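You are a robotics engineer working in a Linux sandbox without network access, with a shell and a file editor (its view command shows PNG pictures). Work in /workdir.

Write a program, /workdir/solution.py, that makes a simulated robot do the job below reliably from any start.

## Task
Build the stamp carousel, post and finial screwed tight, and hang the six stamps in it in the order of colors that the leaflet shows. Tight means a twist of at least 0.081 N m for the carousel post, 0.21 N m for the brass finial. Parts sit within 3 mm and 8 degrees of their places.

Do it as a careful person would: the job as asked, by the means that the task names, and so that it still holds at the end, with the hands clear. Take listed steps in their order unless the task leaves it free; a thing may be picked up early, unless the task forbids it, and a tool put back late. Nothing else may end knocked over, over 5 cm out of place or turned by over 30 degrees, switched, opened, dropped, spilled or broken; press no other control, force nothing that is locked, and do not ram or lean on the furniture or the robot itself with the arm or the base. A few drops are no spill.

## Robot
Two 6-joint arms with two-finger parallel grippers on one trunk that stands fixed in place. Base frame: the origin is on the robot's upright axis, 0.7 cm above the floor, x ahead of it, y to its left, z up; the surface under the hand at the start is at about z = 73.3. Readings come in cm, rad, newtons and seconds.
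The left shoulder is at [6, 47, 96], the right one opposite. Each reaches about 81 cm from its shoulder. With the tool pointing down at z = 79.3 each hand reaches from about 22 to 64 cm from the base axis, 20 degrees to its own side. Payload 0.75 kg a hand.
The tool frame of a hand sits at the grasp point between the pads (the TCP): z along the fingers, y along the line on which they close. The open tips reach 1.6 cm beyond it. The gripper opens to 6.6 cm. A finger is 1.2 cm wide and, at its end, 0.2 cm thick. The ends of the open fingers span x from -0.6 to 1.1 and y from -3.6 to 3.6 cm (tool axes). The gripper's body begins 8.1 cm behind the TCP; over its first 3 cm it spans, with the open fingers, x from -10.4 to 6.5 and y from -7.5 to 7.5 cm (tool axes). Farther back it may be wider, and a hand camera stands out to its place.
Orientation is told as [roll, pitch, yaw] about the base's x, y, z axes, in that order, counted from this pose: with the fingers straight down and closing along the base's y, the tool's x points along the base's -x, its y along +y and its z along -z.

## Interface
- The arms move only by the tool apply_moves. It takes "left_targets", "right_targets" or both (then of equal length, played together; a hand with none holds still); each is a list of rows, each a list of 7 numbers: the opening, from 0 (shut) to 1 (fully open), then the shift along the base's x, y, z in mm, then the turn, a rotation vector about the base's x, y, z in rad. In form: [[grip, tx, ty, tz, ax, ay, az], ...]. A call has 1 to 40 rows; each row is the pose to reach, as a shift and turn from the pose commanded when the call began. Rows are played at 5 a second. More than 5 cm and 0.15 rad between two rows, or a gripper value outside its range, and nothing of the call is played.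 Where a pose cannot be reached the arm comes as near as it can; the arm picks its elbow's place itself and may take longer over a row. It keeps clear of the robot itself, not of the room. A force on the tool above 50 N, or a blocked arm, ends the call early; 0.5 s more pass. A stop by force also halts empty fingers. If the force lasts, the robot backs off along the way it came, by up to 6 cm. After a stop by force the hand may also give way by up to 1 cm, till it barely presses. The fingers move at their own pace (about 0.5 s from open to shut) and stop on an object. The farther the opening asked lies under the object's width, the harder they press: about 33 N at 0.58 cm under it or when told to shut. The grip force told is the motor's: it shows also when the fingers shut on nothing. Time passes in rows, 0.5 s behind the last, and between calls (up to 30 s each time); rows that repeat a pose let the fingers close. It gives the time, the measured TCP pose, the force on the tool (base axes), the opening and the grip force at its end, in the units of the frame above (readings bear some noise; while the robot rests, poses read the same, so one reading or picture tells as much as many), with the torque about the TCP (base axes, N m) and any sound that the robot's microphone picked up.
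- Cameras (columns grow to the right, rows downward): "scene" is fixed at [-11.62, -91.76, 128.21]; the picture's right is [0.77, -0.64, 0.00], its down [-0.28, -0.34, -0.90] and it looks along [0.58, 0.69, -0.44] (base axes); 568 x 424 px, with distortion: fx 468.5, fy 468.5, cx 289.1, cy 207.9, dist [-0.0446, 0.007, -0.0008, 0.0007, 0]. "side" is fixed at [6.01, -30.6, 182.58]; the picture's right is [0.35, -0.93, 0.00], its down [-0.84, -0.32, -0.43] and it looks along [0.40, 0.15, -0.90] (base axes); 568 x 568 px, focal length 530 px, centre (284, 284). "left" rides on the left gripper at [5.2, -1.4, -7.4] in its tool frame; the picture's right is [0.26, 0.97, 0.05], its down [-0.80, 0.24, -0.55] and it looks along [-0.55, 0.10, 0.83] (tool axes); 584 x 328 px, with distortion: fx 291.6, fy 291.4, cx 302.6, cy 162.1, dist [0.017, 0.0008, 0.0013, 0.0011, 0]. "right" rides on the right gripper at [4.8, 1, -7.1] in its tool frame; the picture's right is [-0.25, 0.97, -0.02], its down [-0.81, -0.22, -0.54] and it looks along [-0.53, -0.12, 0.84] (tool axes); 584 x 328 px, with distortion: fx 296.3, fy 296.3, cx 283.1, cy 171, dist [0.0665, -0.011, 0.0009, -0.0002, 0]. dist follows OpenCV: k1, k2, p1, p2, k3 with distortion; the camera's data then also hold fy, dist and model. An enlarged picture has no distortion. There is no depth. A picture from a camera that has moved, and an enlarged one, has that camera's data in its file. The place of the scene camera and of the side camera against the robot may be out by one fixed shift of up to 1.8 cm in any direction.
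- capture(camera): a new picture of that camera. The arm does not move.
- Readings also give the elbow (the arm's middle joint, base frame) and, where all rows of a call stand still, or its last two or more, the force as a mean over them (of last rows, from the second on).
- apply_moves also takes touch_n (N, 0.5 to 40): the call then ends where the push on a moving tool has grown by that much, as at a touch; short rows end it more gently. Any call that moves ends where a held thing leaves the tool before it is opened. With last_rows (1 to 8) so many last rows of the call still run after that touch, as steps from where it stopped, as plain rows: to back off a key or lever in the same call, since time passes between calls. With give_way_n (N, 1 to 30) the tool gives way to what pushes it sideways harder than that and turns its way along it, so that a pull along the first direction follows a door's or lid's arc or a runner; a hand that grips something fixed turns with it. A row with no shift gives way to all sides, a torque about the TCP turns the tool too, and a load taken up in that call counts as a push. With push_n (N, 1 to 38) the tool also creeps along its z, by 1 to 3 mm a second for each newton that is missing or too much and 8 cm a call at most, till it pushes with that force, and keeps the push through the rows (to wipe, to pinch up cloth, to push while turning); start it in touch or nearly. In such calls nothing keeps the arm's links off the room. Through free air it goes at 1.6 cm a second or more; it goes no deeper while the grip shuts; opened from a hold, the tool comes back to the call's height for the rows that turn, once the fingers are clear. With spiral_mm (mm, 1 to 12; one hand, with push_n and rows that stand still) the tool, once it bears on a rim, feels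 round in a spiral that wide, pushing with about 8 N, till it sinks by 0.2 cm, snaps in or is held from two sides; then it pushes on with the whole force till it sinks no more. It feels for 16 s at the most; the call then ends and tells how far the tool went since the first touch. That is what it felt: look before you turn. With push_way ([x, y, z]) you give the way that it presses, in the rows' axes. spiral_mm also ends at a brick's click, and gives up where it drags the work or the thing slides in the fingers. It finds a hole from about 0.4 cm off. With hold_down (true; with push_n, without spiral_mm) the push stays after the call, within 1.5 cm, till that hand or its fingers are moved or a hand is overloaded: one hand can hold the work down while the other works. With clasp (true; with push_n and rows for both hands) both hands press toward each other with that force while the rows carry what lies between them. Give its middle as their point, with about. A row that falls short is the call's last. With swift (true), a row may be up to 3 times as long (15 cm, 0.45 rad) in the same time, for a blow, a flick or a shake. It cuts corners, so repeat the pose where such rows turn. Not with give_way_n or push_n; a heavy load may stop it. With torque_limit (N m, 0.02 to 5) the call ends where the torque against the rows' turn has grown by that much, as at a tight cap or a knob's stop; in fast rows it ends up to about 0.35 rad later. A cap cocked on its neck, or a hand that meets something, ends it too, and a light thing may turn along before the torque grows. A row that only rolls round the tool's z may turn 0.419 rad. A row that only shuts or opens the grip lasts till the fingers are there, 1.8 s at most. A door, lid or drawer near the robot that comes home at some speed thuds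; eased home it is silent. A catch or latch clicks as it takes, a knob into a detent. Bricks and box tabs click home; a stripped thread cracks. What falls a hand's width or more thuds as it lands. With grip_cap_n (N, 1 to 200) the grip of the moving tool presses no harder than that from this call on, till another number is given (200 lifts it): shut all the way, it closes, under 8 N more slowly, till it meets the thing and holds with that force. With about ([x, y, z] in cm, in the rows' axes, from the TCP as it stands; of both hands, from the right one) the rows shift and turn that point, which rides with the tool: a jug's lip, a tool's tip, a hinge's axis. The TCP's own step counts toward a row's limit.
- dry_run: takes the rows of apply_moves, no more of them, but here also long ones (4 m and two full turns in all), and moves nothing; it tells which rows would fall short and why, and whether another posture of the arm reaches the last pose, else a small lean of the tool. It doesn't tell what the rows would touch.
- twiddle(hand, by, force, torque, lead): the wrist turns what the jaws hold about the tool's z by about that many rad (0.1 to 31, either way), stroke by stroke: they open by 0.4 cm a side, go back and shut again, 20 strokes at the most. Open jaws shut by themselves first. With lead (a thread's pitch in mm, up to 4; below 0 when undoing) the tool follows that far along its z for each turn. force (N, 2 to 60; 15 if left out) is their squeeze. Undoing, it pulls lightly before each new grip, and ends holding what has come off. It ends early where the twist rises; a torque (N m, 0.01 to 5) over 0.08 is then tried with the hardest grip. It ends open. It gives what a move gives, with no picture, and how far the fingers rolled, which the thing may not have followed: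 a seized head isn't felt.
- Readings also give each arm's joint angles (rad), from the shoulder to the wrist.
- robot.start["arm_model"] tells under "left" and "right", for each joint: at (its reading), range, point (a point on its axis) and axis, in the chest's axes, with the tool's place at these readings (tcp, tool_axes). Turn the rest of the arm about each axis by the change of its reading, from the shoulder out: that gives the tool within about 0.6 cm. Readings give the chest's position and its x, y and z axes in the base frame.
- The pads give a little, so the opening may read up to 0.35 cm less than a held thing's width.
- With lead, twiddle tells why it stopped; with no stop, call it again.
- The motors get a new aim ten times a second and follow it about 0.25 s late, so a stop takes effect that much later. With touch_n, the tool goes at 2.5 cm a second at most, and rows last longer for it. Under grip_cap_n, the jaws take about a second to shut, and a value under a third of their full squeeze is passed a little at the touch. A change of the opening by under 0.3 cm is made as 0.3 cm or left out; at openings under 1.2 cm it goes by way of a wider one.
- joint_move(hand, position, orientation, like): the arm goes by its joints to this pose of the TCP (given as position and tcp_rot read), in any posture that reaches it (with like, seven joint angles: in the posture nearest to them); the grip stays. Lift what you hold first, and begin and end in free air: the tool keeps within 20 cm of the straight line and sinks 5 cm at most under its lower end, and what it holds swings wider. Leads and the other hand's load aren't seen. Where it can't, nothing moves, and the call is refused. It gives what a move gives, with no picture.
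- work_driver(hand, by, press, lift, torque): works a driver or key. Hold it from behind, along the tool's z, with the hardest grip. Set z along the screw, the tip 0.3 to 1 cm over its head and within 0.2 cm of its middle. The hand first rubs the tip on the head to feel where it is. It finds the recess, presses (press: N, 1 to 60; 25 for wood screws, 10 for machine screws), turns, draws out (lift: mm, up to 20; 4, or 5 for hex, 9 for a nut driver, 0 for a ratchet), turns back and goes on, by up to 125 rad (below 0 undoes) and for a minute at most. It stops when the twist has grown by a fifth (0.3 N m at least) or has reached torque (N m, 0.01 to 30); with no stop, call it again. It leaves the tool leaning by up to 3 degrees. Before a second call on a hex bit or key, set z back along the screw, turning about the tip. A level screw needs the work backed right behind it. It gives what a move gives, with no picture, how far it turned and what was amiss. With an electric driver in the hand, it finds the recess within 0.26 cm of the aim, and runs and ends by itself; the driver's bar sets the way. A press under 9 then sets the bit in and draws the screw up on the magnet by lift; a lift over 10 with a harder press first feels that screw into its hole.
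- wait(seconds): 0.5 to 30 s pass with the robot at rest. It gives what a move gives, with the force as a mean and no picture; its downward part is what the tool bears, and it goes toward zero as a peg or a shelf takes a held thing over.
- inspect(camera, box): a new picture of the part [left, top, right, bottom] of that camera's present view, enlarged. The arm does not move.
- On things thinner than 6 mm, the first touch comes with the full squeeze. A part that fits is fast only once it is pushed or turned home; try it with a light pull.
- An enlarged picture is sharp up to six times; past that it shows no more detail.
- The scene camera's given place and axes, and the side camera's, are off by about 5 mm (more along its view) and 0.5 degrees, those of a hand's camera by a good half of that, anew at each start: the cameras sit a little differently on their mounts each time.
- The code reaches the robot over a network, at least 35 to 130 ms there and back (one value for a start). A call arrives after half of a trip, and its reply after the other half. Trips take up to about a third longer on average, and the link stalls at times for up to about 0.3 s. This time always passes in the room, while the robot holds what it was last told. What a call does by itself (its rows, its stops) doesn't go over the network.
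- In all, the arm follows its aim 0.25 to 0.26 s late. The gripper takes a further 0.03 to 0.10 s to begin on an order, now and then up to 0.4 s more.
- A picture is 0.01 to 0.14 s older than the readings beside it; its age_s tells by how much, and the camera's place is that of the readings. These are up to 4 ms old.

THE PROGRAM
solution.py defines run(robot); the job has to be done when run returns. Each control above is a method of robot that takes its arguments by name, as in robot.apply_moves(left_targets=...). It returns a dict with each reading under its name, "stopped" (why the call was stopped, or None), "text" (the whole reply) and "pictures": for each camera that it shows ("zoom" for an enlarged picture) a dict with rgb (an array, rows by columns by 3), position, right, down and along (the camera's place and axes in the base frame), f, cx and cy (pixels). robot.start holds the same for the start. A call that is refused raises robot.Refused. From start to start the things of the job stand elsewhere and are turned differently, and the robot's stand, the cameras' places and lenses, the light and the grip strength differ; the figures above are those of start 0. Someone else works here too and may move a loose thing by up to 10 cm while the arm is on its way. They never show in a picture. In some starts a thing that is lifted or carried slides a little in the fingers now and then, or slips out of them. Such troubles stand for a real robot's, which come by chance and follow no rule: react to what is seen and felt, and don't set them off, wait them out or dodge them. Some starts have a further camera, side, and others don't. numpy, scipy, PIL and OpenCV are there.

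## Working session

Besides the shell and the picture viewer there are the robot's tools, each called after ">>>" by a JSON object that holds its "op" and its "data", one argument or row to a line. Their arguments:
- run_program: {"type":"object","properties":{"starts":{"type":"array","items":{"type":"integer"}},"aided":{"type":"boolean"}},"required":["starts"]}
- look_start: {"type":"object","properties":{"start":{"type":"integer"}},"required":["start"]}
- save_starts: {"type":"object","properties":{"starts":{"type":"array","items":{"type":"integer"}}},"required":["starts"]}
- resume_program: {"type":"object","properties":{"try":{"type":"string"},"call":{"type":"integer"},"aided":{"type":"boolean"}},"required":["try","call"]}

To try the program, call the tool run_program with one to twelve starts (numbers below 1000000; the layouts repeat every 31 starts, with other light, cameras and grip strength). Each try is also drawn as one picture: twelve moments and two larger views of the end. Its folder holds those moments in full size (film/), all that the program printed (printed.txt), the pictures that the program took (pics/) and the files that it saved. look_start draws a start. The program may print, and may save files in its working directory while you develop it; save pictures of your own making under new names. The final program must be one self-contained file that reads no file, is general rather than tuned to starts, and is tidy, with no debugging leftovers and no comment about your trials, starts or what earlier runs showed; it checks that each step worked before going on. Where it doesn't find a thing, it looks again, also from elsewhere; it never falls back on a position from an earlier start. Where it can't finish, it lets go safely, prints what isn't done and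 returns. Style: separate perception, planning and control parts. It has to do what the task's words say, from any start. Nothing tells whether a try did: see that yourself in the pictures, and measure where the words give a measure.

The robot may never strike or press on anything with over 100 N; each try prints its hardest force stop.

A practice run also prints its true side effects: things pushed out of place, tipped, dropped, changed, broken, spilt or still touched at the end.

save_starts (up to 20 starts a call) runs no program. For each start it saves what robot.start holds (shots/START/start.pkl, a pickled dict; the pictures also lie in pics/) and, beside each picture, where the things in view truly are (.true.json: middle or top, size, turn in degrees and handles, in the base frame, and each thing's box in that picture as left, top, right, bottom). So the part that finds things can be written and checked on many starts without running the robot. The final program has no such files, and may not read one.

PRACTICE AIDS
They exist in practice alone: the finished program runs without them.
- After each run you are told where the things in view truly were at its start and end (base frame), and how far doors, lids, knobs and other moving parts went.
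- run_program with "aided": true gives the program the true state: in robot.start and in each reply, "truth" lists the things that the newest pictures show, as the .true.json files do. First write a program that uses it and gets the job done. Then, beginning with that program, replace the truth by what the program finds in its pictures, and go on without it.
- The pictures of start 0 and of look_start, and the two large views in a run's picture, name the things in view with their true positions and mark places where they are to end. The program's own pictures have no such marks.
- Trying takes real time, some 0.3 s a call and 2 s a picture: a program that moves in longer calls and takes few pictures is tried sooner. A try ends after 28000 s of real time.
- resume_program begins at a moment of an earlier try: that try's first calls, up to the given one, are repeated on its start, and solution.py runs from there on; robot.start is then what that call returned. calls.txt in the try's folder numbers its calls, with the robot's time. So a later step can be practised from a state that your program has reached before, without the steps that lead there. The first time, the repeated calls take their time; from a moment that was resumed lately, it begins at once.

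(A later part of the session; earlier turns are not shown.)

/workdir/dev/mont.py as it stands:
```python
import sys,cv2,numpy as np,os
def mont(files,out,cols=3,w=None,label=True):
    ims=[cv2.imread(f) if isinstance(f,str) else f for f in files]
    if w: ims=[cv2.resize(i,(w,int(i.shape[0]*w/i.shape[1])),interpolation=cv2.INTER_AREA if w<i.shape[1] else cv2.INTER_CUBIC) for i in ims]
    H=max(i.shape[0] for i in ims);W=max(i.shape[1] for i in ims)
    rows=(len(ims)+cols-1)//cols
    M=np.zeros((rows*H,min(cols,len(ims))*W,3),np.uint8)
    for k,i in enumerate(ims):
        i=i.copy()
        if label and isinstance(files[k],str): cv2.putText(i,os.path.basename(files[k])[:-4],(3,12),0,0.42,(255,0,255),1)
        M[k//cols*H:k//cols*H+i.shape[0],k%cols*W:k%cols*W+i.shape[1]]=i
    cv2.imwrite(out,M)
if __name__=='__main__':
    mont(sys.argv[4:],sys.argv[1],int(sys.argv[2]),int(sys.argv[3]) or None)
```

```bash
cd /workdir/dev && cat src/25_fit.py
```

```text
# ======================================================================================
# Perception: fitting a shape to the edges in pictures
# ======================================================================================

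def in_sight(view, points, others):
    """Which points the picture shows, clear of its border, the fingers and other things."""
    pixels = view.project(points)
    clear = ((pixels > 4) & (pixels < view.size - 5)).all(axis=1)
    to_tool = inverse(view.tool)
    hand = hand_solid(round(view.opening, 1))
    clear[clear] = ~hand.hides(place(to_tool, view.eye), place(to_tool, points[clear]), 0.12)
    for other in [*others, *view.carried]:
        if np.any(norm(np.cross(unit(points - view.eye), other.middle - view.eye)) < other.reach + 0.5):
            clear[clear] = ~other.hides(view.eye, points[clear], 0.08)
    return clear


def edge_points(view, thing, count):
    """Points spread over the edges that a thing shows, the edges' way in the picture, and which are on its outline."""
    starts, ends, outline = thing.shape.edges_seen(thing.own(view.eye))
    starts, ends = thing.points(starts), thing.points(ends)
    spans = view.project(ends) - view.project(starts)
    way = np.r_[0, np.cumsum(norm(unit(ends - view.eye) - unit(starts - view.eye)))]
    stations = np.interp((np.arange(count) + 0.5) / count * way[-1], way, np.arange(len(way)))
    edge = stations.astype(int)
    points = starts[edge] + (stations - edge)[:, None] * (ends - starts)[edge]
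    bare = ~thing.hides(view.eye, points, -0.04)
    return points[bare], unit(spans[edge[bare]]), outline[edge[bare]]


def share_in_sight(view, thing, others):
    """How much of a thing's outline a picture shows."""
    starts, ends, outline = thing.shape.edges_seen(thing.own(view.eye))
    clear = in_sight(view, thing.points((starts + ends)[outline] / 2), others)
    return np.average(clear, weights=norm(ends - starts)[outline])


class EdgeProbes:
    """Short lines across a thing's expected edges in one picture, and the edges that they meet."""

    HALF = 22

    def __init__(self, view, thing, others, count):
        points, along, outline = edge_points(view, thing, count)
        keep = in_sight(view, points, others)
        self.share = keep.sum() / max(len(keep), 1)
        if self.share < 0.25:
            points, along, outline = edge_points(view, thing, 3 * count)
            keep = in_sight(view, points, others)
        self.view, self.points, self.along, self.outline = view, points[keep], along[keep], outline[keep]
        self.across = self.along[:, ::-1] * [1, -1]
        self.pixels = view.project(self.points)
        self.density = view.focal[0] / norm(thing.middle - view.eye)
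        slopes = np.column_stack([np.sum((view.project(self.points + 0.01 * axis) - self.pixels) * self.across, axis=1)
                                  for axis in np.eye(3)]) / 0.01
        lever = self.points - thing.pose[:3, 3]
        self.jacobian = np.column_stack([slopes, np.cross(lever, slopes), np.sum(lever * slopes, axis=1)])
        self.step = self.strength = self.fine = None

    def feel(self, reach):
        """Looks for edges up to `reach` pixels to either side."""
        self.step = max(reach / self.HALF, 0.7)
        offsets = np.arange(-self.HALF - 2, self.HALF + 3) * self.step
        lines = self.pixels[:, None] + offsets[:, None] * self.across[:, None]
        image = self.view.softened(self.step)
        sideways = max(self.step, 1.5) * self.along[:, None]
        before, middle, after = (sample(image, lines + k * sideways) for k in (-1, 0, 1))
        mean = (before + middle + after) / 3
        rise = norm(mean[:, 2:] - mean[:, :-2])
        slant = norm(after - before)[:, 2:-2] * self.step / max(self.step, 1.5)
        low, top, high = rise[:, :-2], rise[:, 1:-1], rise[:, 2:]
        contrast = np.maximum(top - 1.5 * slant, 0) * (top > low) * (top >= high)
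        self.strength = (contrast ** 2 / (contrast ** 2 + 7.0 ** 2)
                         * (0.6 + 0.4 * top / np.maximum(top.max(axis=1, keepdims=True), 1e-6))).astype(np.float32)
        self.fine = (np.arange(-self.HALF, self.HALF + 1) + peak_offset(low, top, high)) * self.step


class Fit:
    """A thing's pose (and size) fitted to pictures.

    `spread` tells how far the guess may be out: three shifts and three turns in `axes`, and the size.
    `quality` is the share of the outline in sight that lies on edges, `seen` how many whole outlines are in sight.
    `gone` tells that the newest picture should show the thing there and does not.
    """

    VIEW_ERROR = 0.05
    SHARES = (1.0, 0.4, 0.12, 0.04)     # of the spread, over which one round after the other searches

    def __init__(self, guess, views, spread, others=(), axes=np.eye(3), count=160):
        self.thing, self.views, self.others, self.count = guess.at(guess.pose), views, others, count
        self.basis = np.eye(7)
        self.basis[:3, :3] = self.basis[3:6, 3:6] = axes[:3, :3]
        self.basis *= spread
        self.moved = np.zeros(7)
        self.quality, self.seen, self.gone = 0.0, 0.0, False

    @property
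    def evidence(self):
        return self.quality * self.seen / (self.seen + 0.4)

    @property
    def convincing(self):
        return self.quality > 0.25 and self.seen > 0.02 and not self.gone

    def solve(self, shares=SHARES):
        dice = np.random.default_rng(0)
        for share in shares:
            probes = [EdgeProbes(view, self.thing, self.others, self.count) for view in self.views
                      if any(view.shows(point, -self.thing.reach / 2) for point in self.thing.skin[::25])]
            probes = [own for own in probes if len(own.points) >= 8]
            if not probes:
                self.quality = self.seen = 0.0
                break
            self._improve(probes, share, dice)
        return self

    def _improve(self, probes, share, dice):
        blocks = []
        for k, own in enumerate(probes):
            block = np.zeros((len(own.points), 7 + 2 * len(probes)))
            block[:, :7] = own.jacobian @ self.basis
            block[:, 7 + 2 * k:9 + 2 * k] = own.across * own.density * self.VIEW_ERROR * (len(probes) > 1)
            own.feel(2.2 * share * np.percentile(norm(block[:, :7]), 80) + 0.1 * own.density)
            blocks.append(block)
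        jacobian = np.vstack(blocks)
        strength, fine = np.vstack([own.strength for own in probes]), np.vstack([own.fine for own in probes])
        steps = np.concatenate([np.full(len(own.points), own.step) for own in probes])
        blur = np.concatenate([np.full(len(own.points), max(0.7 * own.step, 0.015 * own.density)) for own in probes])
        outline = np.concatenate([own.outline for own in probes])
        weights = np.where(outline, 0.25, 0.12)
        prior = np.r_[self.moved, np.zeros(2 * len(probes))]
        change = np.zeros(len(prior))
        change[:7] = self._search(jacobian[:, :7] / steps[:, None], strength * weights[:, None], share, dice)
        for width in (3.0, 2.4, 1.9, 1.5, 1.2, 1.0):
            off = fine - (jacobian @ change)[:, None]
            pull = strength * np.exp(-0.5 * (off / (width * blur[:, None])) ** 2)
            trust = weights / (pull.sum(axis=1) + 0.15) / (width * blur) ** 2
            change += np.linalg.solve((jacobian.T * trust * pull.sum(axis=1)) @ jacobian + np.eye(len(prior)),
                                      jacobian.T @ (trust * np.sum(pull * off, axis=1)) - prior - change)
        hits = np.max(strength * (abs(off) < 2 * blur[:, None]), axis=1)
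        self.quality = np.sum(hits * outline) / max(outline.sum(), 1)
        self.seen, newest = sum(own.share for own in probes), probes[-1]
        self.gone = newest.share > 0.15 and hits[-len(newest.outline):] @ newest.outline < 0.2 * newest.outline.sum()
        self.moved += change[:7]
        step = self.basis @ change[:7]
        self.thing.pose = shifted(turned(self.thing.pose, step[3:6]), step[:3])
        self.thing.scale *= 1 + step[6]

    def _search(self, jacobian, strength, share, dice):
        """The change that lays most probes on edges, by ever narrower random search."""
        best, rows = np.zeros((1, 7)), np.arange(len(strength)) * strength.shape[1]
        for size, width in ((1.0, 2.5), (0.4, 1.6), (0.15, 1.1)):
            gain = np.minimum(cv2.GaussianBlur(strength, (13, 1), width) * 2.5 * width, strength.max(axis=1)[:, None])
            gain[:, [0, -1]] = 0
            tries = np.vstack([best, best[dice.integers(len(best), size=300)] + dice.normal(0, size * share, (300, 7))])
            columns = np.clip(tries @ jacobian.T + EdgeProbes.HALF + 0.5, 0, 2 * EdgeProbes.HALF).astype(int)
            scores = 2 * gain.ravel()[rows + columns].sum(axis=1) - 0.5 * np.sum((tries + self.moved) ** 2, axis=1)
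            best = tries[np.argsort(-scores)[:6]]
        return best[0]


def freedom(level=0.0, height=0.0, tilt=0.0, yaw=0.0, size=0.0):
    """The spread of a fit."""
    return np.array([level, level, height, tilt, tilt, yaw, size])


def straightened(thing):
    return thing.at(turned(thing.pose, turn_onto(thing.pose[:3, 2], UP), thing.middle))


def look_alikes(thing):
    """Other poses in which the thing has much the same outline, and how much more they are free to turn."""
    if thing.kind == "disc":
        return [(turned(thing.pose, yaw * thing.pose[:3, 2]), freedom(yaw=0.05)) for yaw in (-0.4, -0.2, 0.2, 0.4)]
    if thing.kind == "finial":
        turns = [thing.pose[:3, :3] @ heading(k * np.pi / 4) * 0.5 for k in range(8)]
        return [(turned(thing.pose, turn, thing.middle), freedom(tilt=0.15)) for turn in turns]
    return []


def refit(guess, views, spread, others, axes=np.eye(3), mishaps=()):
    """A fit near the guess; or, if clearly better, one of a look-alike, a wider search or a pose after a mishap."""
    def fit_from(pose, spread, shares=Fit.SHARES):
        return Fit(guess.at(pose), views, spread, others, axes).solve(shares)

    def winner(rivals, margin):
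        rival = max([fit, *rivals], key=lambda own: own.evidence)
        return rival if rival.quality > max(fit.quality + margin, 0.4) and rival.seen > 0.15 else fit

    fit = fit_from(guess.pose, spread)
    if fit.quality < 0.6:
        fit = winner([fit_from(guess.pose, 3 * spread, (*Fit.SHARES, 0.015))]
                     + [fit_from(pose, spread) for pose in mishaps], 0.12)
    if fit.quality < 0.8 and spread[3:6].any():
        fit = winner([fit_from(pose, spread + more) for pose, more in look_alikes(fit.thing)],
                     0.12 if len(views) > 1 else 0.17)
    return fit
```

```bash
cd /workdir/dev && cat src/35_scene.py
```

```text
# ======================================================================================
# Perception: finding the parts on the table
# ======================================================================================

class Search:
    """Seeks shapes on the table by how well their outlines run along edges in several pictures."""

    CORNER, STEP, TILE, TILES = np.array([10.0, -75.0]), 0.3, 32, (8, 14)

    def __init__(self, views, table, known):
        self.views, self.table, self.known = views, table, list(known)
        self.fields = [self._edge_field(view) for view in views]
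        cells = np.moveaxis(np.indices(np.array(self.TILES) * self.TILE), 0, 2)
        self.grid = np.dstack([self.CORNER + self.STEP * cells, np.full(cells.shape[:2], table)])

    @staticmethod
    def _edge_field(view):
        """Each pixel's edge as a vector of twice its angle, of length 1 for a clear edge; and a weight."""
        image = view.softened(2.0)
        dx, dy = cv2.Sobel(image, -1, 1, 0, scale=1 / 8), cv2.Sobel(image, -1, 0, 1, scale=1 / 8)
        xx, xy, yy = (cv2.GaussianBlur(np.sum(product, axis=2), (0, 0), 0.8) for product in (dx * dx, dx * dy, dy * dy))
        power = xx + yy + 6.0 ** 2
        return np.dstack([yy - xx, -2 * xy, power]) / power[..., None]

    def _open_fields(self):
        """The edge fields without the fingers and the things that are known."""
        fields = []
        for view, field in zip(self.views, self.fields):
            pixels = np.dstack(np.meshgrid(*(np.arange(1.5, size, 4) for size in view.size)))
            clear = in_sight(view, view.eye + 80 * view.rays(pixels.reshape(-1, 2)), self.known)
            clear = cv2.erode(clear.reshape(pixels.shape[:2]).astype(np.float32), np.ones((3, 3)))
            fields.append(field * cv2.resize(clear, tuple(view.size))[..., None])
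        return fields

    def spots_like(self, template, count):
        """The points of the table where a thing, posed about the origin, best matches the pictures."""
        sums, fields = np.zeros(self.grid.shape[:2] + (2,), np.float32), self._open_fields()
        for i, j in np.ndindex(self.TILES):
            tile = np.s_[i * self.TILE:(i + 1) * self.TILE, j * self.TILE:(j + 1) * self.TILE]
            middle = self.grid[tile].mean(axis=(0, 1))
            thing, shifts = template.at(shifted(template.pose, middle)), (self.grid[tile] - middle).reshape(-1, 3)
            for view, field in zip(self.views, fields):
                if view.shows(thing.middle, -5) and norm(middle - view.eye) < 62:
                    points, along, outline = edge_points(view, thing, 30)
                    (x, y), values = along[outline].T, sample(field, view.project(points[outline, None] + shifts))
                    match = (x * x - y * y) @ values[..., 0] + 2 * x * y @ values[..., 1]
                    sums[tile] += np.column_stack([match, values[..., 2].sum(axis=0)]).reshape(self.TILE, -1, 2) / len(x)
        scores = sums[..., 0] / (sums[..., 1] + 0.8)
        return [self.grid[i, j] for i, j in peaks(scores, 6, count) if scores[i, j] > 0.15]

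    def flats(self, height):
        """The pictures laid on a level plane, and where on it they show anything."""
        return map(np.array, zip(*[laid_flat(view, self.grid + height * UP, self.known) for view in self.views]))

    def dark_spots(self, height, count):
        """The points of the table over which, at a height, there is something large, round and dark."""
        images, masks = self.flats(height)
        image = np.where(masks.any(axis=0)[..., None], masked_median(images, masks), np.float32(90))
        return [self.grid[i, j] for i, j in peaks(dark_rounds(image, 4.4 / self.STEP, 7.8 / self.STEP), 20, count)]

    def flat_ground(self, foot):
        """Points of the green table and of the wooden boards, and how far all round each the ground is flat."""
        images, masks = self.flats(0.0)
        logs = np.log(np.array([cv2.GaussianBlur(image, (0, 0), 1.0) for image in images]) + 5)
        greenness, warmth = logs[..., 1] - logs[..., 0], logs[..., 0] - logs[..., 2]
        away = self.grid - foot.level(0)
        mostly_table = (abs(away[..., 0] - 14) < 22) & (abs(away[..., 1]) < 48)
        for camera in {id(view.errors) for view in self.views}:
            own = np.array([id(view.errors) == camera for view in self.views])
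            if np.any(masks[own] & mostly_table):
                greenness[own] -= np.percentile(greenness[own][masks[own] & mostly_table], 75)
                warmth[own] -= np.percentile(warmth[own][masks[own] & mostly_table], 25)
        unseen = distance_transform_edt(~masks.any(axis=0), return_indices=True)
        spots, rooms = self.grid.copy(), np.zeros(self.grid.shape[:2])
        for height, looks in ((0.0, (abs(greenness) < 0.11) & (abs(warmth) < 0.16)), (BOARD_THICKNESS, warmth > 0.33)):
            ground = (np.sum(masks * np.where(looks, 1.0, -0.9), axis=0) > 0)[tuple(unseen[1])] & (unseen[0] < 10)
            ground[norm(away) < foot.shape.radius * foot.scale + 1.5] = height == 0
            ground = np.pad(cv2.medianBlur(ground.astype(np.uint8), 5), 1)
            room = cv2.distanceTransform(ground, cv2.DIST_L2, 5)[1:-1, 1:-1] * self.STEP
            spots[room > rooms, 2] = self.table + height
            rooms = np.maximum(rooms, room)
        return spots[::4, ::4].reshape(-1, 3), rooms[::4, ::4].ravel()

    def best_fit(self, thing, spot, poses, spread):
        """The best fit of a thing that has one of some poses about a spot."""
        fits = [Fit(thing.at(shifted(pose, spot)), self.views, spread, self.known, count=70).solve((1.0,))
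                for pose in poses]
        fits = [fit.solve((0.5, 0.15, 0.05)) for fit in sorted(fits, key=lambda fit: -fit.evidence)[:2]]
        return max(fits, key=lambda fit: fit.evidence)

    def fit_near(self, thing):
        return self.best_fit(thing, np.zeros(3), [thing.pose], freedom(0.3, 0.2, 0.03 * (lean(thing.pose) > 0.01), 0.1))

    def fits_for(self, thing, poses, spread, count):
        """The best fits at the spots that look most like the thing in the first of the poses."""
        return [self.best_fit(thing, spot, poses, spread) for spot in self.spots_like(thing.at(poses[0]), count)]

    def accept(self, fits, count, least):
        """The things of the best fits that are good enough and do not overlap; they count as known from now on."""
        found = []
        for fit in sorted(fits, key=lambda fit: -fit.evidence):
            if len(found) < count and fit.evidence > least and not any(map(fit.thing.overlaps, self.known)):
                found.append(fit.thing)
                self.known.append(fit.thing)
        return found


def yawed(pose, count, period=2 * np.pi):
    return [upright(np.zeros(3), k * period / count) @ pose for k in range(count)]


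DISC_TURNS = yawed(np.eye(4), 4, np.pi / 3)


def resting(thing, tilt, roll=0.0):
    """The pose of a thing that rests on the ground with its axis tilted, with its grip over the origin."""
    thing = thing.at(make_pose(axes=rotation([tilt, 0, 0]) @ rotation(roll * UP)))
    lowest = thing.points(thing.shape.solid.corners)[:, 2].min()
    return shifted(thing.pose, -np.r_[thing.level(GRIPS[thing.kind].height)[:2], lowest])


def lying(thing):
    return resting(thing, 1.52 if thing.kind == "stamp" else np.pi / 2)


def colour_at(points, views, others):
    seen = np.vstack([sample(view.rgb, view.project(points))[in_sight(view, points, others)] for view in views])
    return np.median(seen, axis=0) if len(seen) else np.full(3, 128.0)


class Scene:
    """What is known of the table and of the things that are not in a hand. `mounted` things make up the carousel."""

    def __init__(self, leaflet):
        self.things, self.mounted = {"leaflet": leaflet}, ["foot"]
        self.table, self.scale = leaflet.skin[:, 2].min(), None
        self.spots = self.room = None
        self.last_seen, self.first_views = {}, []

    @property
    def next_part(self):
        return next((name for name in PARTS if name not in self.mounted), None)

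    def others(self, *names):
        return [thing for name, thing in self.things.items() if name not in names]

    def obstacles(self, *without):
        return np.vstack([thing.skin for thing in self.others(*without)])

    def peril(self, points):
        """By how much points are nearer to the table's edge than is safe for a thing that may fall."""
        borders = ConvexHull(self.spots[self.room > 4, :2]).equations
        return np.maximum(0, 9 + (points[..., :2] @ borders[:, :2].T + borders[:, 2]).max(axis=-1))

    def put(self, thing):
        """Notes a thing's pose. What is mounted moves as one, but a screwed part may run along its thread."""
        if thing.name in self.mounted and thing.name in self.things:
            motion = thing.pose @ inverse(self.things[thing.name].pose)
            motion[2, 3] *= thing.name not in SCREWS
            for name in self.mounted:
                self.things[name] = self.things[name].at(motion @ self.things[name].pose)
        self.things[thing.name] = self.last_seen[thing.name] = thing
        return thing

    def take(self, name):
        """Takes a thing out of the scene."""
        self.mounted = [other for other in self.mounted if other != name]
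        return self.things.pop(name)

    def mount(self, name):
        """Makes a thing a part of the carousel."""
        thing = straightened(self.things[name])
        if name in PARTS:
            foot = self.things["foot"]
            self.put(foot.at(shifted(foot.pose, (thing.middle - foot.middle) * [1, 1, 0])))
        self.things[name] = thing
        self.mounted.append(name)

    def measure(self, name, views, spread):
        """Fits a thing afresh near where it is thought to be."""
        fit = refit(self.things[name], views, spread, self.others(name))
        if not fit.convincing:
            raise Trouble(f"{fit.thing} is not where it was seen")
        return self.put(fit.thing)

    def measure_carousel(self, views, level):
        if "disc" in self.mounted:
            return self.measure("disc", views, freedom(level, 0.5 * level, yaw=0.2 * level))
        return self.measure("foot", views, freedom(level, 0.3 * level))

    def count_seats(self, views):
        """The disc looks the same after a sixth of a turn; the stamps in it tell how it stands."""
        hung, centre = [self.things[name] for name in self.mounted if name in COLOURS], self.things["disc"].middle

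        def evidence(turn):
            stamps = [stamp.at(turned(stamp.pose, turn, centre)) for stamp in hung]
            return sum(Fit(stamp, views, freedom(0.15, 0.1), self.others(*COLOURS), count=70).solve().evidence
                       for stamp in stamps) - 0.15 * turn.any()

        turn = max((k * np.pi / 3 * UP for k in range(6)), key=evidence)
        self.put(self.things["disc"].at(turned(self.things["disc"].pose, turn, centre)))

    def stud_top(self, name):
        """The top of the thread that the post or the finial goes on."""
        if name == "post":
            return self.things["foot"].level(SHAPES["foot"].height)
        return self.things["disc"].level(SHAPES["post"].height - POST_SHOULDER)

    def seat(self, number):
        """The pose of a stamp that hangs in a seat of the disc, with its y axis outward. Seats count clockwise."""
        disc = self.things["disc"]
        angle = -number * np.pi / 3
        return upright(disc.points(SEAT_RADIUS * heading(angle) + (PLATE_TOP - KNOB_UNDERSIDE) * UP),
                       azimuth(disc.pose[:3, 0]) + angle - np.pi / 2)

    def seat_for(self, stamp, number):
        """That one of a seat's two poses which is nearer to a stamp's."""
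        seat = self.seat(number)
        return turned(seat, np.pi * UP * (seat[:3, 0] @ stamp.pose[:3, 0] < 0))

    def is_in_slot(self, name, number):
        return norm(self.things[name].level(0) - self.seat(number)[:3, 3]) < 2.5

    def sits_well(self, name, number, share=0.75):
        """Whether a stamp is off its seat by less than a share of what is allowed."""
        stamp = self.things[name]
        seated = stamp.at(self.seat_for(stamp, number))
        offset = stamp.level(KNOB_UNDERSIDE) - seated.level(KNOB_UNDERSIDE)
        return (norm(offset[:2]) < share * ALLOWED_SHIFT and abs(offset[2]) < ALLOWED_SHIFT
                and norm(rotation_vector(stamp.pose @ inverse(seated.pose))) < share * ALLOWED_TURN)

    def review(self, name, number, views):
        """Sees in the best of some pictures how a hung stamp sits now; if badly, it counts as loose again."""
        view = max(views, key=lambda own: share_in_sight(own, self.things[name], self.others(name)))
        self.measure_carousel([view], 0.4)
        self.mounted.remove(name)
        with contextlib.suppress(Trouble):
            self.measure(name, [view], freedom(0.15, 0.03, yaw=0.04))
            if self.sits_well(name, number, 1.0):
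                self.mount(name)


class Survey:
    """Finds the carousel and the loose things in pictures from high over the table, and notes them in the scene."""

    PLAIN = 0.45        # evidence with which a fit is taken at once; fainter ones get what is left over
    FAINT = {"disc": 0.37, "stamp": 0.31, "post": 0.29, "finial": 0.37}

    def __init__(self, scene, views):
        self.scene, self.views = scene, views
        self.search = Search(views, scene.table, [scene.things["leaflet"]])

    def run(self, thorough):
        """Returns the names of what is not seen. If thorough, it seeks things in odd places and poses, too."""
        scene = self.scene
        if not self._find_carousel():
            return ["foot"]
        loose = [Thing(name, scene.scale) for name in PARTS + COLOURS if name not in scene.mounted]
        scene.things = {name: scene.things[name] for name in ["leaflet", *scene.mounted]}
        self.search = search = Search(self.views, scene.table, scene.others())
        rounds = []
        for kind, usual, odd in (("disc", self._discs, self._odd_discs), ("stamp", self._stamps, self._odd_stamps),
                                 ("post", self._posts, self._odd_posts), ("finial", self._finials, self._odd_finials)):
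            wanted = [thing for thing in loose if thing.kind == kind]
            if wanted:
                fits = [search.fit_near(scene.last_seen[own.name]) for own in wanted if own.name in scene.last_seen]
                fits += usual(*wanted)
                if thorough:
                    fits += [fit for fit in odd(*wanted) if fit.evidence > self.FAINT[kind] and self._is_new(fit)]
                rounds.append((wanted, fits, search.accept(fits, len(wanted), self.PLAIN)))
        for wanted, fits, found in rounds:
            found += search.accept(fits, len(wanted) - len(found), self.FAINT[wanted[0].kind] + 0.05 * (not thorough))
            self._note(found, [thing.name for thing in wanted])
        scene.spots, scene.room = search.flat_ground(scene.things["foot"])
        return [thing.name for thing in loose if thing.name not in scene.things]

    def _is_new(self, fit):
        """Whether the edges that a fit lies on were not yet there before the work began."""
        before = Fit(fit.thing, self.scene.first_views, freedom(0.2, 0.2), count=70).solve((1.0, 0.2))
        return before.quality < 0.65 * fit.quality

    def _colour(self, thing, points):
        return colour_at(points, self.views, [other for other in self.search.known if other is not thing])

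    def _true_end_up(self, finial):
        """The pose of a finial that stands on one of its ends: a dark spot on top is its bore."""
        half = finial.shape.height * finial.scale / 2 * UP
        spot, ring = (self._colour(finial, finial.middle + half + lathe((radius, 0))[0]).sum() for radius in (0.12, 0.7))
        return turned(make_pose(finial.middle - half), [np.pi * (spot < 0.6 * ring), 0, 0], finial.middle)

    def _note(self, found, names):
        scene = self.scene
        if found and found[0].kind == "stamp":
            knob = box((-0.4, 0.4), (-0.4, 0.4), (KNOB_MIDDLE - 0.4, KNOB_MIDDLE + 0.4))
            names = name_colours([self._colour(own, own.points(knob)) for own in found], names)
        for name, own in zip(names, found):
            on_end = name == "finial" and abs(own.pose[2, 2]) > 0.92
            thing = scene.put(Thing(name, scene.scale, self._true_end_up(own) if on_end else own.pose))
            if name in SCREWS and lean(thing.pose) < 0.25:
                scene.put(straightened(thing))
                if name == scene.next_part and norm(thing.level(0.3) - scene.stud_top(name)) < 0.7:
                    scene.mount(name)

    def _find_carousel(self):
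        scene, search = self.scene, self.search
        if scene.next_part == "disc" and "disc" not in scene.things:
            fit = search.best_fit(Thing("disc", scene.scale), scene.things["post"].level(POST_SHOULDER), DISC_TURNS,
                                  freedom(0.5, 0.2, yaw=0.15))
            if fit.evidence > 0.42:
                scene.mount(scene.put(fit.thing).name)
        thing, poses, spread, spots, least = Thing("foot"), [np.eye(4)], freedom(0.8, 0.6, size=0.05), [], 0.58
        if scene.scale:
            thing, least = (scene.things["disc"], 0.3) if "disc" in scene.mounted else (scene.things["foot"], 0.42)
            spots = [np.r_[thing.pose[:2, 3], scene.table]]
            poses = [turned(shifted(thing.pose, -spots[0]), yaw * UP) for yaw in np.linspace(-0.4, 0.4, 5)]
            spread = freedom(0.8, 0.2, yaw=0.1)
        spots += search.dark_spots(poses[0][2, 3] + 0.6, 3)
        for found in search.accept([search.best_fit(thing, spot, poses, spread) for spot in spots], 1, least):
            scene.scale = scene.put(found).scale
            scene.table = scene.things["foot"].pose[2, 3]
            if "disc" in scene.mounted:
                scene.count_seats(self.views)
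            return True
        return False

    def _discs(self, disc):
        return [self.search.best_fit(disc, spot + 0.4 * UP, DISC_TURNS, freedom(0.8, 0.4, 0.04, 0.15))
                for spot in self.search.dark_spots(0.7, 3)]

    def _odd_discs(self, disc):
        return [self.search.best_fit(disc, spot + 0.9 * UP, DISC_TURNS, freedom(1.2, 0.8, 0.15, 0.15))
                for spot in self.search.dark_spots(0.7, 3)]

    def _by_knobs(self, stamps, height, poses, spread):
        """Fits of a stamp at the spots where a knob seems to be."""
        stamp = stamps[0]
        middle = stamp.at(poses[0]).level(KNOB_MIDDLE) + height * UP
        knob = Thing("knob", stamp.scale, make_pose(middle - KNOB_MIDDLE * stamp.scale * UP))
        return [self.search.best_fit(stamp, spot + height * UP, poses, spread)
                for spot in self.search.spots_like(knob, len(stamps) + 2)]

    def _stamps(self, *stamps):
        return (self._by_knobs(stamps, 0.3, yawed(np.eye(4), 4, np.pi), freedom(0.3, 0.4, yaw=0.35))
                + self._by_knobs(stamps, 0.3, yawed(lying(stamps[0]), 12), freedom(0.4, 0.3, 0.03, 0.25)))

    def _odd_stamps(self, *stamps):
        askew = [pose for tilt, roll in ((1.25, 0), (1.8, 0), (1.75, np.pi / 2))
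                 for pose in yawed(resting(stamps[0], tilt, roll), 12)]
        fits = self._by_knobs(stamps, 1.2, yawed(np.eye(4), 4, np.pi), freedom(0.4, 0.4, 0.15, 0.35))
        for poses in (askew, askew[::-1]):
            fits += self._by_knobs(stamps, 0.3, poses, freedom(0.5, 0.5, 0.15, 0.25))
        if "disc" in self.scene.mounted:
            fits += [self.search.best_fit(stamps[0], 0.6 * seat[:3, 1], [seat], freedom(0.5, 0.15, 0.03, 0.2))
                     for seat in map(self.scene.seat, range(6))]
        return fits

    def _on_its_stud(self, part):
        if part.name != self.scene.next_part:
            return []
        return [self.search.fit_near(part.at(make_pose(self.scene.stud_top(part.name) - 0.3 * UP)))]

    def _posts(self, post):
        return self.search.fits_for(post, [make_pose(0.4 * UP)], freedom(0.3, 0.4), 3)

    def _odd_posts(self, post):
        fits = self._on_its_stud(post)
        for pose in yawed(shifted(lying(post), 0.3 * UP), 18, np.pi):
            fits += self.search.fits_for(post, yawed(pose, 2), freedom(0.5, 0.3, 0.04, 0.08), 2)
        return fits

    def _finials(self, finial):
        return self.search.fits_for(finial, [make_pose(0.4 * UP)], freedom(0.3, 0.4, 0.25), 3)

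    def _odd_finials(self, finial):
        scene, fits, heights = self.scene, self._on_its_stud(finial), [0.4]
        if "disc" in scene.mounted:
            heights.append(scene.things["disc"].level(PLATE_TOP)[2] - scene.table)
        for height in heights:
            poses = [make_pose(height * UP), shifted(resting(finial, np.pi), height * UP)]
            fits += self.search.fits_for(finial, poses, freedom(0.3, 0.4, 0.25), 3)
            for pose in yawed(shifted(lying(finial), height * UP), 6, np.pi):
                fits += self.search.fits_for(finial, yawed(pose, 2), freedom(0.3, 0.4, 0.05, 0.25), 2)
        return fits
```

```bash
cd /workdir/dev && python3 vw.py 041_start25 720 723 727 745; cat vw.py
```

```text
from util import *
d=sorted(glob.glob('/workdir/runs/%s*'%sys.argv[1]),key=len)[0];V={v.number:v for v in load(d+'/views.pkl')}
ks=[int(x) for x in sys.argv[2:]] or list(V)[-6:]
ims=[]
for k in ks:
    im=draw(V[k],list({t.name:t for t in getattr(V[k],'fits',[])[::-1]}.values()));cv2.putText(im,'%d %s'%(k,V[k].side),(4,16),0,.55,(255,0,255),2);ims.append(im)
mont(ims,'../view/a.png',3,560)
```

View /workdir/view/a.png

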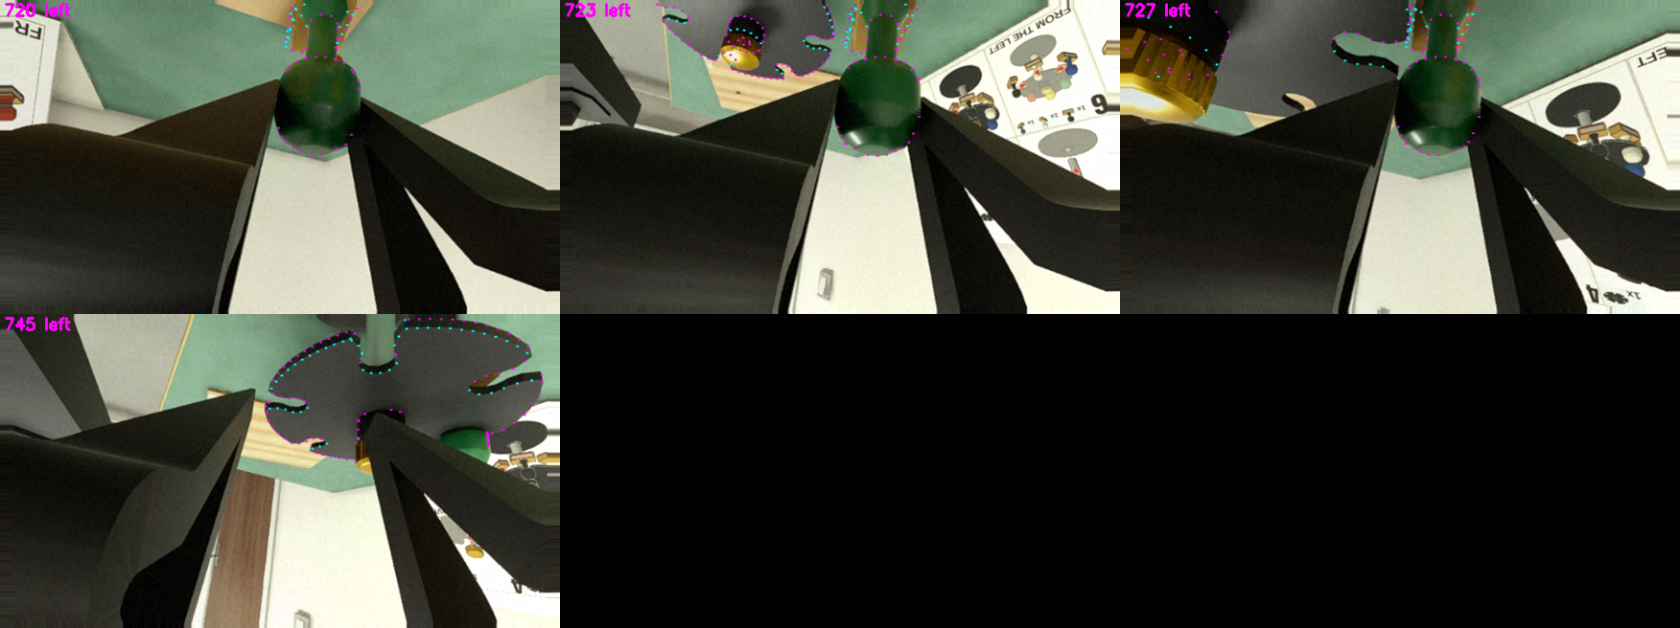

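```bash
cd /workdir/dev && cat util.py; cat src/15_shapes.py | sed -n 1,175p
```

```text
import sys,pickle,glob,os,types,time
src=''.join(open(f).read() for f in sorted(glob.glob('/workdir/dev/src/*.py')))
open('/workdir/dev/_sol.py','w').write(src) if (not os.path.exists('/workdir/dev/_sol.py') or open('/workdir/dev/_sol.py').read()!=src) else None
sys.path.insert(0,'/workdir/dev')
import _sol
from _sol import *
from mont import mont
np.set_printoptions(precision=2,suppress=True,linewidth=200)
class U(pickle.Unpickler):
    def find_class(s,m,n): return getattr(_sol,n) if m.startswith('<') else super().find_class(m,n)
def load(f): return U(open(f,'rb')).load()
def bgr(v): return cv2.cvtColor(v.rgb,cv2.COLOR_RGB2BGR)
def draw(v,things,im=None,k=1,col=(255,0,255)):
    v.carried=[]
    im=cv2.resize(bgr(v),None,fx=k,fy=k,interpolation=cv2.INTER_CUBIC) if im is None else im
    for t in things:
        if t.pose is None or not v.shows(t.middle,-t.reach): continue
        p=EdgeProbes(v,t,[o for o in things if o is not t and o.pose is not None],200)
        for u,o in zip(p.pixels,p.outline): cv2.circle(im,tuple(np.round(((u+.5)*k-.5)*16).astype(int)),10,col if o else (255,255,0),-1,cv2.LINE_AA,4)
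    return im
def crop(v,things,t,px=400,f=1.15):
    v.carried=[]
    u=v.project(t.middle);h=f*t.reach*v.focal[0]/norm(t.middle-v.eye);k=px/(2*h)
    M=np.array([[k,0,px/2-k*u[0]],[0,k,px/2-k*u[1]]]);im=cv2.warpAffine(bgr(v),M,(px,px),flags=cv2.INTER_CUBIC)
    for t in things:
        if t.pose is None or not v.shows(t.middle,-t.reach): continue
        p=EdgeProbes(v,t,[o for o in things if o is not t and o.pose is not None],200)
        for x,o in zip(p.pixels,p.outline): cv2.circle(im,tuple(np.round((M@np.r_[x,1])*16).astype(int)),14,(255,0,255) if o else (255,255,0),-1,cv2.LINE_AA,4)
    return im
NAMES={'carousel foot':'foot','carousel post':'post','stamp holder disc':'disc','brass finial':'finial',**{c+' office stamp':c for c in COLOURS}}
Thing.__setstate__=lambda s,x:s.__init__(*x)
STARTS=[0,2,5,9,11,13,14,18,21,23,26,29]
def data(n): return load('/workdir/runs/020_start%d/data.pkl'%n)
LONG={v:k for k,v in NAMES.items()}

def truthpose(T,n):
    t=T[LONG[n]];return np.array(t['centre'])
View.carried=[]
# ======================================================================================
# Geometry: the shapes of the parts and of the hand
# ======================================================================================

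class Solid:
    """A union of convex pieces, each given by its corners."""

    def __init__(self, pieces):
        planes = [np.unique(ConvexHull(piece).equations.round(4), axis=0) for piece in pieces]
        self.corners = np.vstack(pieces)
        self.planes = np.vstack(planes)
        self.firsts = np.cumsum([0] + [len(own) for own in planes[:-1]])

    def _heights(self, points):
        return points @ self.planes[:, :3].T + self.planes[:, 3]

    def distance(self, points):
        """A lower bound of each point's distance from the solid; negative inside."""
        return np.maximum.reduceat(self._heights(points), self.firsts, axis=-1).min(axis=-1)

    def hides(self, eye, points, margin):
        """Whether the solid, grown by the margin, lies between the eye and each point."""
        here, there = self._heights(points) - margin, self._heights(eye) - margin
        crossing = here / np.where(here == there, 1.0, here - there)
        enters = np.where(here > 0, np.where(there < 0, crossing, 2.0), 0.0)
        leaves = np.where((here <= 0) & (there > 0), crossing, 1.0)
        return (np.maximum.reduceat(enters, self.firsts, axis=-1)
                < np.minimum.reduceat(leaves, self.firsts, axis=-1)).any(axis=-1)


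def box(xs, ys, zs):
    return np.array(list(itertools.product(xs, ys, zs)), float)


@functools.lru_cache(maxsize=None)
def hand_solid(opening):
    """The gripper in its tool frame."""
    sections = [(1.62, -0.15, 0.9, 0.0, 0.2), (-3.1, -2.2, 2.05, 0.5, 2.6),
                (-4.5, -2.85, 2.95, 0.65, 2.85), (-7.2, -2.1, 2.1, 0.8, 2.85)]
    fingers = [np.vstack([box((x0, x1), side * (opening / 2 + np.array([y0, y1])), [z])
                          for z, x0, x1, y0, y1 in run])
               for side in (-1, 1) for run in (sections[:2], sections[1:])]
    wrist = np.vstack([box((-4.7, 4.7), (-2, 2), (-21, -12.5)), box((-2, 2), (-4.7, 4.7), (-21, -12.5))])
    return Solid(fingers + [box((-1.9, 1.9), (-7.6, 7.6), (-9.7, -7.2)), box((-4, 2.5), (-3, 3), (-13, -8.4)),
                            box((-10.8, -4), (-2.5, 2.5), (-13.8, -9.4)), wrist])


HAND_CAMERA = Solid([box((2, 6.7), (-2.6, 2.6), (-9.4, -6.8))])


def circle(count):
    angles = np.arange(count) * 2 * np.pi / count
    return np.column_stack([np.cos(angles), np.sin(angles)])


def loft(outline, profile):
    """Rings of points: an outline, scaled and raised by each (factor, height) of the profile."""
    return np.array([[(factor * x, factor * y, z) for x, y in outline] for factor, z in profile])


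def lathe(*profile):
    return loft(circle(72 if max(radius for radius, _ in profile) > 3 else 36), profile)


def slab(length, width, low, high):
    return loft(np.array([(1, 1), (-1, 1), (-1, -1), (1, -1)]) * [length / 2, width / 2], [(1, low), (1, high)])


class Shape:
    """A part at its usual size, about its z axis with its underside at z = 0. `faint` pieces show few edges."""

    def __init__(self, *plain, faint=()):
        lofts, edges = [*plain, *faint], []
        for rings in lofts:
            onward = np.roll(rings, -1, axis=1)
            walls = unit(np.cross((onward - rings)[:-1], np.diff(rings, axis=0)))
            cap = np.tile(UP, (1, rings.shape[1], 1))
            faces = np.vstack([-cap, walls, cap])
            edges += [np.stack([rings, onward, faces[:-1], faces[1:]], axis=2),
                      np.stack([rings[:-1], rings[1:], np.roll(walls, 1, axis=1), walls], axis=2)]
        self.starts, self.ends, *self.faces = np.vstack([own.reshape(-1, 4, 3) for own in edges]).swapaxes(0, 1)
        self.plain = np.arange(len(self.starts)) < sum(own[..., 0, 0].size for own in edges[:2 * len(plain)])
        self.sharp = np.sum(self.faces[0] * self.faces[1], axis=1) < 0.5
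        coarse = [rings[:, ::3 if rings.shape[1] > 4 else 1] for rings in lofts if len(rings) > 1]
        self.solid = Solid([rings.reshape(-1, 3) for rings in coarse])
        self.height = self.starts[:, 2].max()
        self.radius = norm(self.starts[:, :2]).max()
        dense = np.vstack([self.starts + share * (self.ends - self.starts) for share in np.linspace(0, 1, 16)])
        self.skin = dense[np.unique(np.round(dense / 0.7), axis=0, return_index=True)[1]]

    def edges_seen(self, eye):
        """The starts and ends of the edges that face the eye, and which of them are on the outline."""
        one, other = (np.sum((eye - self.starts) * faces, axis=1) > 0 for faces in self.faces)
        seen = (one != other) | (one & self.sharp)
        return self.starts[seen], self.ends[seen], ((one != other) & self.plain)[seen]


BOARD_THICKNESS = 0.6
SEAT_RADIUS, DISC_RADIUS, PLATE_TOP, HUB_TOP = 5.2, 6.8, 0.4, 1.6
BOSS_TOP, POST_SHOULDER, KNOB_UNDERSIDE, KNOB_MIDDLE = 2.3, 10.5, 4.3, 5.4


def disc_outline():
    half = [(SEAT_RADIUS + 0.76 * np.cos(a), 0.76 * np.sin(a)) for a in np.radians([167, 141, 115, 89, 52])]
    half += [(6.2, 0.6)] + [DISC_RADIUS * heading(a)[:2] for a in np.radians([8, 14, 20, 27])]
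    sector = np.vstack([np.array(half[::-1]) * [1, -1], half])
    return np.vstack([sector @ rotation(UP * k * np.pi / 3)[:2, :2].T for k in range(6)])


KNOB = lathe((1.1, KNOB_UNDERSIDE), (1.25, 4.6), (1.25, 5.75), (0.97, 6.4), (0.48, 6.7))
SHAPES = {
    "foot": Shape(lathe((6.25, 0), (6.2, 0.75), (5.0, 1.3), (1.5, 1.6)), lathe((1.38, 1.6), (1.2, BOSS_TOP)),
                  lathe((0.4, BOSS_TOP), (0.4, 2.9), (0.29, 3.1))),
    "post": Shape(lathe((0.9, 0), (0.9, POST_SHOULDER - 0.08), (0.82, POST_SHOULDER)),
                  lathe((0.4, POST_SHOULDER), (0.4, 12.6), (0.29, 12.8)), lathe((0.42, 0))),
    "disc": Shape(loft(disc_outline(), [(1, 0), (1, PLATE_TOP)]), lathe((1.3, PLATE_TOP), (1.3, HUB_TOP)),
                  lathe((0.43, HUB_TOP)), lathe((0.43, 0))),
    "finial": Shape(lathe((0.9, 0), (0.9, 0.3)), lathe((1.38, 0.3), (1.38, 1.45), (1.12, 1.75), (0.2, 2.0)),
                    lathe((1.38, 1.45)), lathe((0.42, 0))),
    "stamp": Shape(slab(4.36, 1.96, 0.32, 1.68), lathe((0.5, 2.2), (0.5, KNOB_UNDERSIDE)), KNOB,
                   faint=[slab(4.2, 1.8, 0, 0.3), slab(3.9, 2.0, 0.45, 1.55), lathe((0.8, 1.7), (0.5, 2.2))]),
    "knob": Shape(KNOB),
    "leaflet": Shape(loft([(-15, 0), (-5.3, -16.7), (15, 0)], [(1, z) for z in np.linspace(0, 42, 22)])),
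}


class Thing:
    """A shape with a name, a size and a pose."""

    def __init__(self, name, scale=1.0, pose=None):
        self.name, self.scale, self.pose = name, scale, pose
        self.kind = "stamp" if name in COLOURS else name
        self.shape = SHAPES[self.kind]

    def __str__(self):
        return f"the {self.name} stamp" if self.kind == "stamp" else f"the {self.name}"

    def at(self, pose):
        return Thing(self.name, self.scale, pose)

    def points(self, own):
        return place(self.pose, np.asarray(own) * self.scale)

    def own(self, points):
        return place(inverse(self.pose), points) / self.scale

    def level(self, height):
        """The point of its axis at this height of the shape."""
        return self.points(UP * height)

    @property
    def middle(self):
        return self.level(self.shape.height / 2)

    @property
    def skin(self):
        return self.points(self.shape.skin)

    @property
    def reach(self):
        return self.scale * np.hypot(self.shape.radius, self.shape.height / 2)

    def hides(self, eye, points, margin):
        return self.shape.solid.hides(self.own(eye), self.own(points), margin)

    def depth_in(self, other):
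        axis = np.linspace(self.level(0), self.level(self.shape.height), 13)
        return -other.shape.solid.distance(other.own(np.vstack([self.skin, axis]))).min()

    def overlaps(self, other):
        return max(self.depth_in(other), other.depth_in(self)) > 0.55
```

```bash
cd /workdir/dev && cat t26.py | head -30; sed -n 1,110p src/44_transfers.py; ls ../runs | sed 's/_.*//' | sort | uniq -c | tail -22; df -h /workdir | tail -1; nproc
```

```text
import re,glob,numpy as np,os,sys
for d in sorted(glob.glob('/workdir/runs/%s_start*'%sys.argv[1])):
    if not os.path.isdir(d): continue
    L=open(d+'/log.txt').read().split('\n');step='';o=[];held=False;sw=0
    for i,l in enumerate(L):
        if 'STEP' in l: step=l
        if 'disc on' not in step: continue
        m=re.search(r'in hand \[.*?\] \[(.*?)\]',l)
        if m: sw=float(m.group(1).split()[0])
        if 'settle' in l and 'move err' in L[i+1]:
            o.append('%.0f/%.0f'%(float(re.search(r'err \[(.*?)\]',L[i+1]).group(1).split()[2]),sw))
    print(d[14:],' '.join(o))
# ======================================================================================
# Planning: grasps, places to put things down, and the carousel's site
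# ======================================================================================

Grip = collections.namedtuple("Grip", "height depth width most_tilt swing")
GRIPS = {"foot": Grip(2.8, 0.5, 0.8, 0, 0.0), "post": Grip(7.3, 0.5, 1.8, 135, 0.3),
         "disc": Grip(1.2, 0.6, 2.6, 45, 0.3), "finial": Grip(0.95, 0.65, 2.76, 135, 0.06),
         "stamp": Grip(KNOB_MIDDLE, 0.75, 2.5, 135, 0.3)}
TIPS, PAD_MIDDLE, FINGER_ROOM, HOVER = 1.6, 0.38, 1.5, 6.0

Screw = collections.namedtuple("Screw", "first_tips tips off_axis turns grip_force tight")
SCREWS = {"post": Screw(8.5, 6.5, 0.0, 4.25, 22, 0.081), "finial": Screw(0.3, 0.3, 0.12, 5.4, 15, 0.21)}


def opening_for(thing, tight=False):
    return GRIPS[thing.kind].width * thing.scale + FINGER_ROOM * (0.65 if tight else 1)


def slipped(thing, tool):
    """Poses into which a thing may have slid or swung between the fingers."""
    swing = tool[:3, 1] * (tool[:3, 1] @ turn_onto(thing.pose[:3, 2], UP))
    shares = np.linspace(0, 1, 1 + int(norm(swing) / 0.2))[1:]
    return ([shifted(thing.pose, -down * UP) for down in (0.35, 0.7)]
            + [turned(thing.pose, share * swing, thing.level(GRIPS[thing.kind].height)) for share in shares])


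def stud_grasps(foot, way):
    """Tool poses in the foot's frame, just over the boss, with one finger behind the stud and one ahead on a way."""
    depth, across, poses = GRIPS["foot"].depth, azimuth(way @ foot.pose[:3, :3]) + np.pi / 2, []
    for tilt, skew in itertools.product(np.radians(np.arange(-56, 57, 8)), (0.0, -0.35, 0.35)):
        height = BOSS_TOP * foot.scale + 0.2 + depth * (np.cos(tilt) + abs(np.sin(tilt)))
        poses += yawed(make_pose(height * UP, tool_axes(across + skew, tilt))
                       @ inverse(make_pose([PAD_MIDDLE, 0, TIPS - depth])), 2)
    return np.array(poses)


def grasps_of(thing, shallow=False):
    """Tool poses in the thing's frame: the fingers close across its axis and are tilted against it by any angle."""
    grip, poses = GRIPS[thing.kind], []
    depth = 0.4 if shallow else grip.depth
    for tilt in np.radians(np.arange(-grip.most_tilt, grip.most_tilt + 1, 11.25)):
        height = grip.height * thing.scale + max(0, depth * np.cos(tilt) + 0.45 * abs(np.sin(tilt)) - grip.depth)
        pad = [PAD_MIDDLE, 0, TIPS - depth]
        if tilt == 0 and thing.kind in SCREWS:
            height, pad = SCREWS[thing.kind].first_tips * thing.scale, [SCREWS[thing.kind].off_axis, 0, TIPS]
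        poses += yawed(make_pose(height * UP, tool_axes(0, tilt)) @ inverse(make_pose(pad)), 48 if shallow else 24)
    return np.array(poses)


def backed(pose, distance):
    """A tool pose drawn back along the fingers."""
    return pose @ make_pose(-distance * UP)


def pointing_down(kinematics, point, roll):
    """The pose of the tool that points straight down at a point with the wrist rolled by this much."""
    posture = kinematics.solve(make_pose(point, tool_axes(0)))
    return kinematics.forward(np.r_[posture[:5], roll * kinematics.mirror])


def effort(kinematics, postures):
    """How awkward postures are; infinite where they are no good."""
    slack = kinematics.slack(postures)
    return np.where(slack > 0, 0.15 / (abs(slack) + 0.08) + 0.3 * postures[..., 3] ** 2 + 0.04 * postures[..., 5] ** 2,
                    np.inf)


def poor_view(arm, grasps):
    """The cost of grasps in which the camera sees a thing end on, so that its top hides the rest."""
    return 4 * np.maximum(0, 0.4 - np.arccos(grasps[:, 2, :3] @ unit(arm.mount[:3, 3])))


def bad_record(arm, tools):
    """The cost of tool poses like those that the present step has tried before."""
    return sum(1.5 * (norm((tools - tried)[:, :3, 3]) < 3) * (norm(rotation_vector(inverse(tried) @ tools)) < 0.5)
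               for tried in arm.tried)


class Berth:
    """A pose of a thing, and what it costs each arm to take it there or to bring it there with each grasp.

    The thing comes and goes by `shifts`. Costs are hopeful until they have been checked against the obstacles.
    """

    def __init__(self, transfer, pose, shifts, fee=0.0):
        self.transfer, self.pose = transfer, pose
        self.floor = min(transfer.thing.at(pose).skin[:, 2].min(), transfer.scene.table + 0.7)
        tools = pose @ transfer.grasps
        ways = np.array([tools, backed(tools, HOVER / 2), backed(tools, HOVER)]
                        + [make_pose(shift) @ tools for shift in shifts])
        self.postures = np.array([arm.kinematics.solve(ways) for arm in transfer.arms])
        lowest = (tools[:, 2, :3] @ hand_solid(transfer.opening).corners.T).min(axis=1) + tools[:, 2, 3]
        self.costs = np.array([effort(arm.kinematics, own).max(axis=0) + poor_view(arm, transfer.grasps)
                               + bad_record(arm, tools) for arm, own in zip(transfer.arms, self.postures)])
        self.costs += np.where(lowest > self.floor + (-0.15 if transfer.tight else 0.1),
                               fee + 1.5 * (1 + tools[:, 2, 2]) + 3 * np.maximum(0, self.floor + 0.1 - lowest), np.inf)
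        self.checked = np.zeros(self.costs.shape, bool)

    def check(self, choice):
        """Adds the cost of a tight squeeze for one arm and grasp. Returns whether that had been done before."""
        if self.checked[choice]:
            return True
        transfer, (arm, grasp) = self.transfer, choice
        kinematics, gaps = transfer.arms[arm].kinematics, []
        for posture in self.postures[arm, :, grasp]:
            apart = norm(transfer.carousel - place(kinematics.forward(posture), TIPS * UP)) > 3.0
            obstacles = np.vstack([transfer.loose, transfer.carousel[apart]])
            gaps.append(Planner(kinematics, obstacles, self.floor, transfer.opening).clearance(posture))
            if gaps[-1] < 0.3:
                break
     12 020
      1 021
      1 022
      1 023
      4 024
      4 025
      1 026
      6 027
      4 028
      2 029
      6 030
      4 031
      1 032
      6 033
      8 034
      8 035
      1 036
      1 037
      8 038
      1 039
      1 040
     10 041
/dev/vda        252G   13G   69G  16% /
2
```

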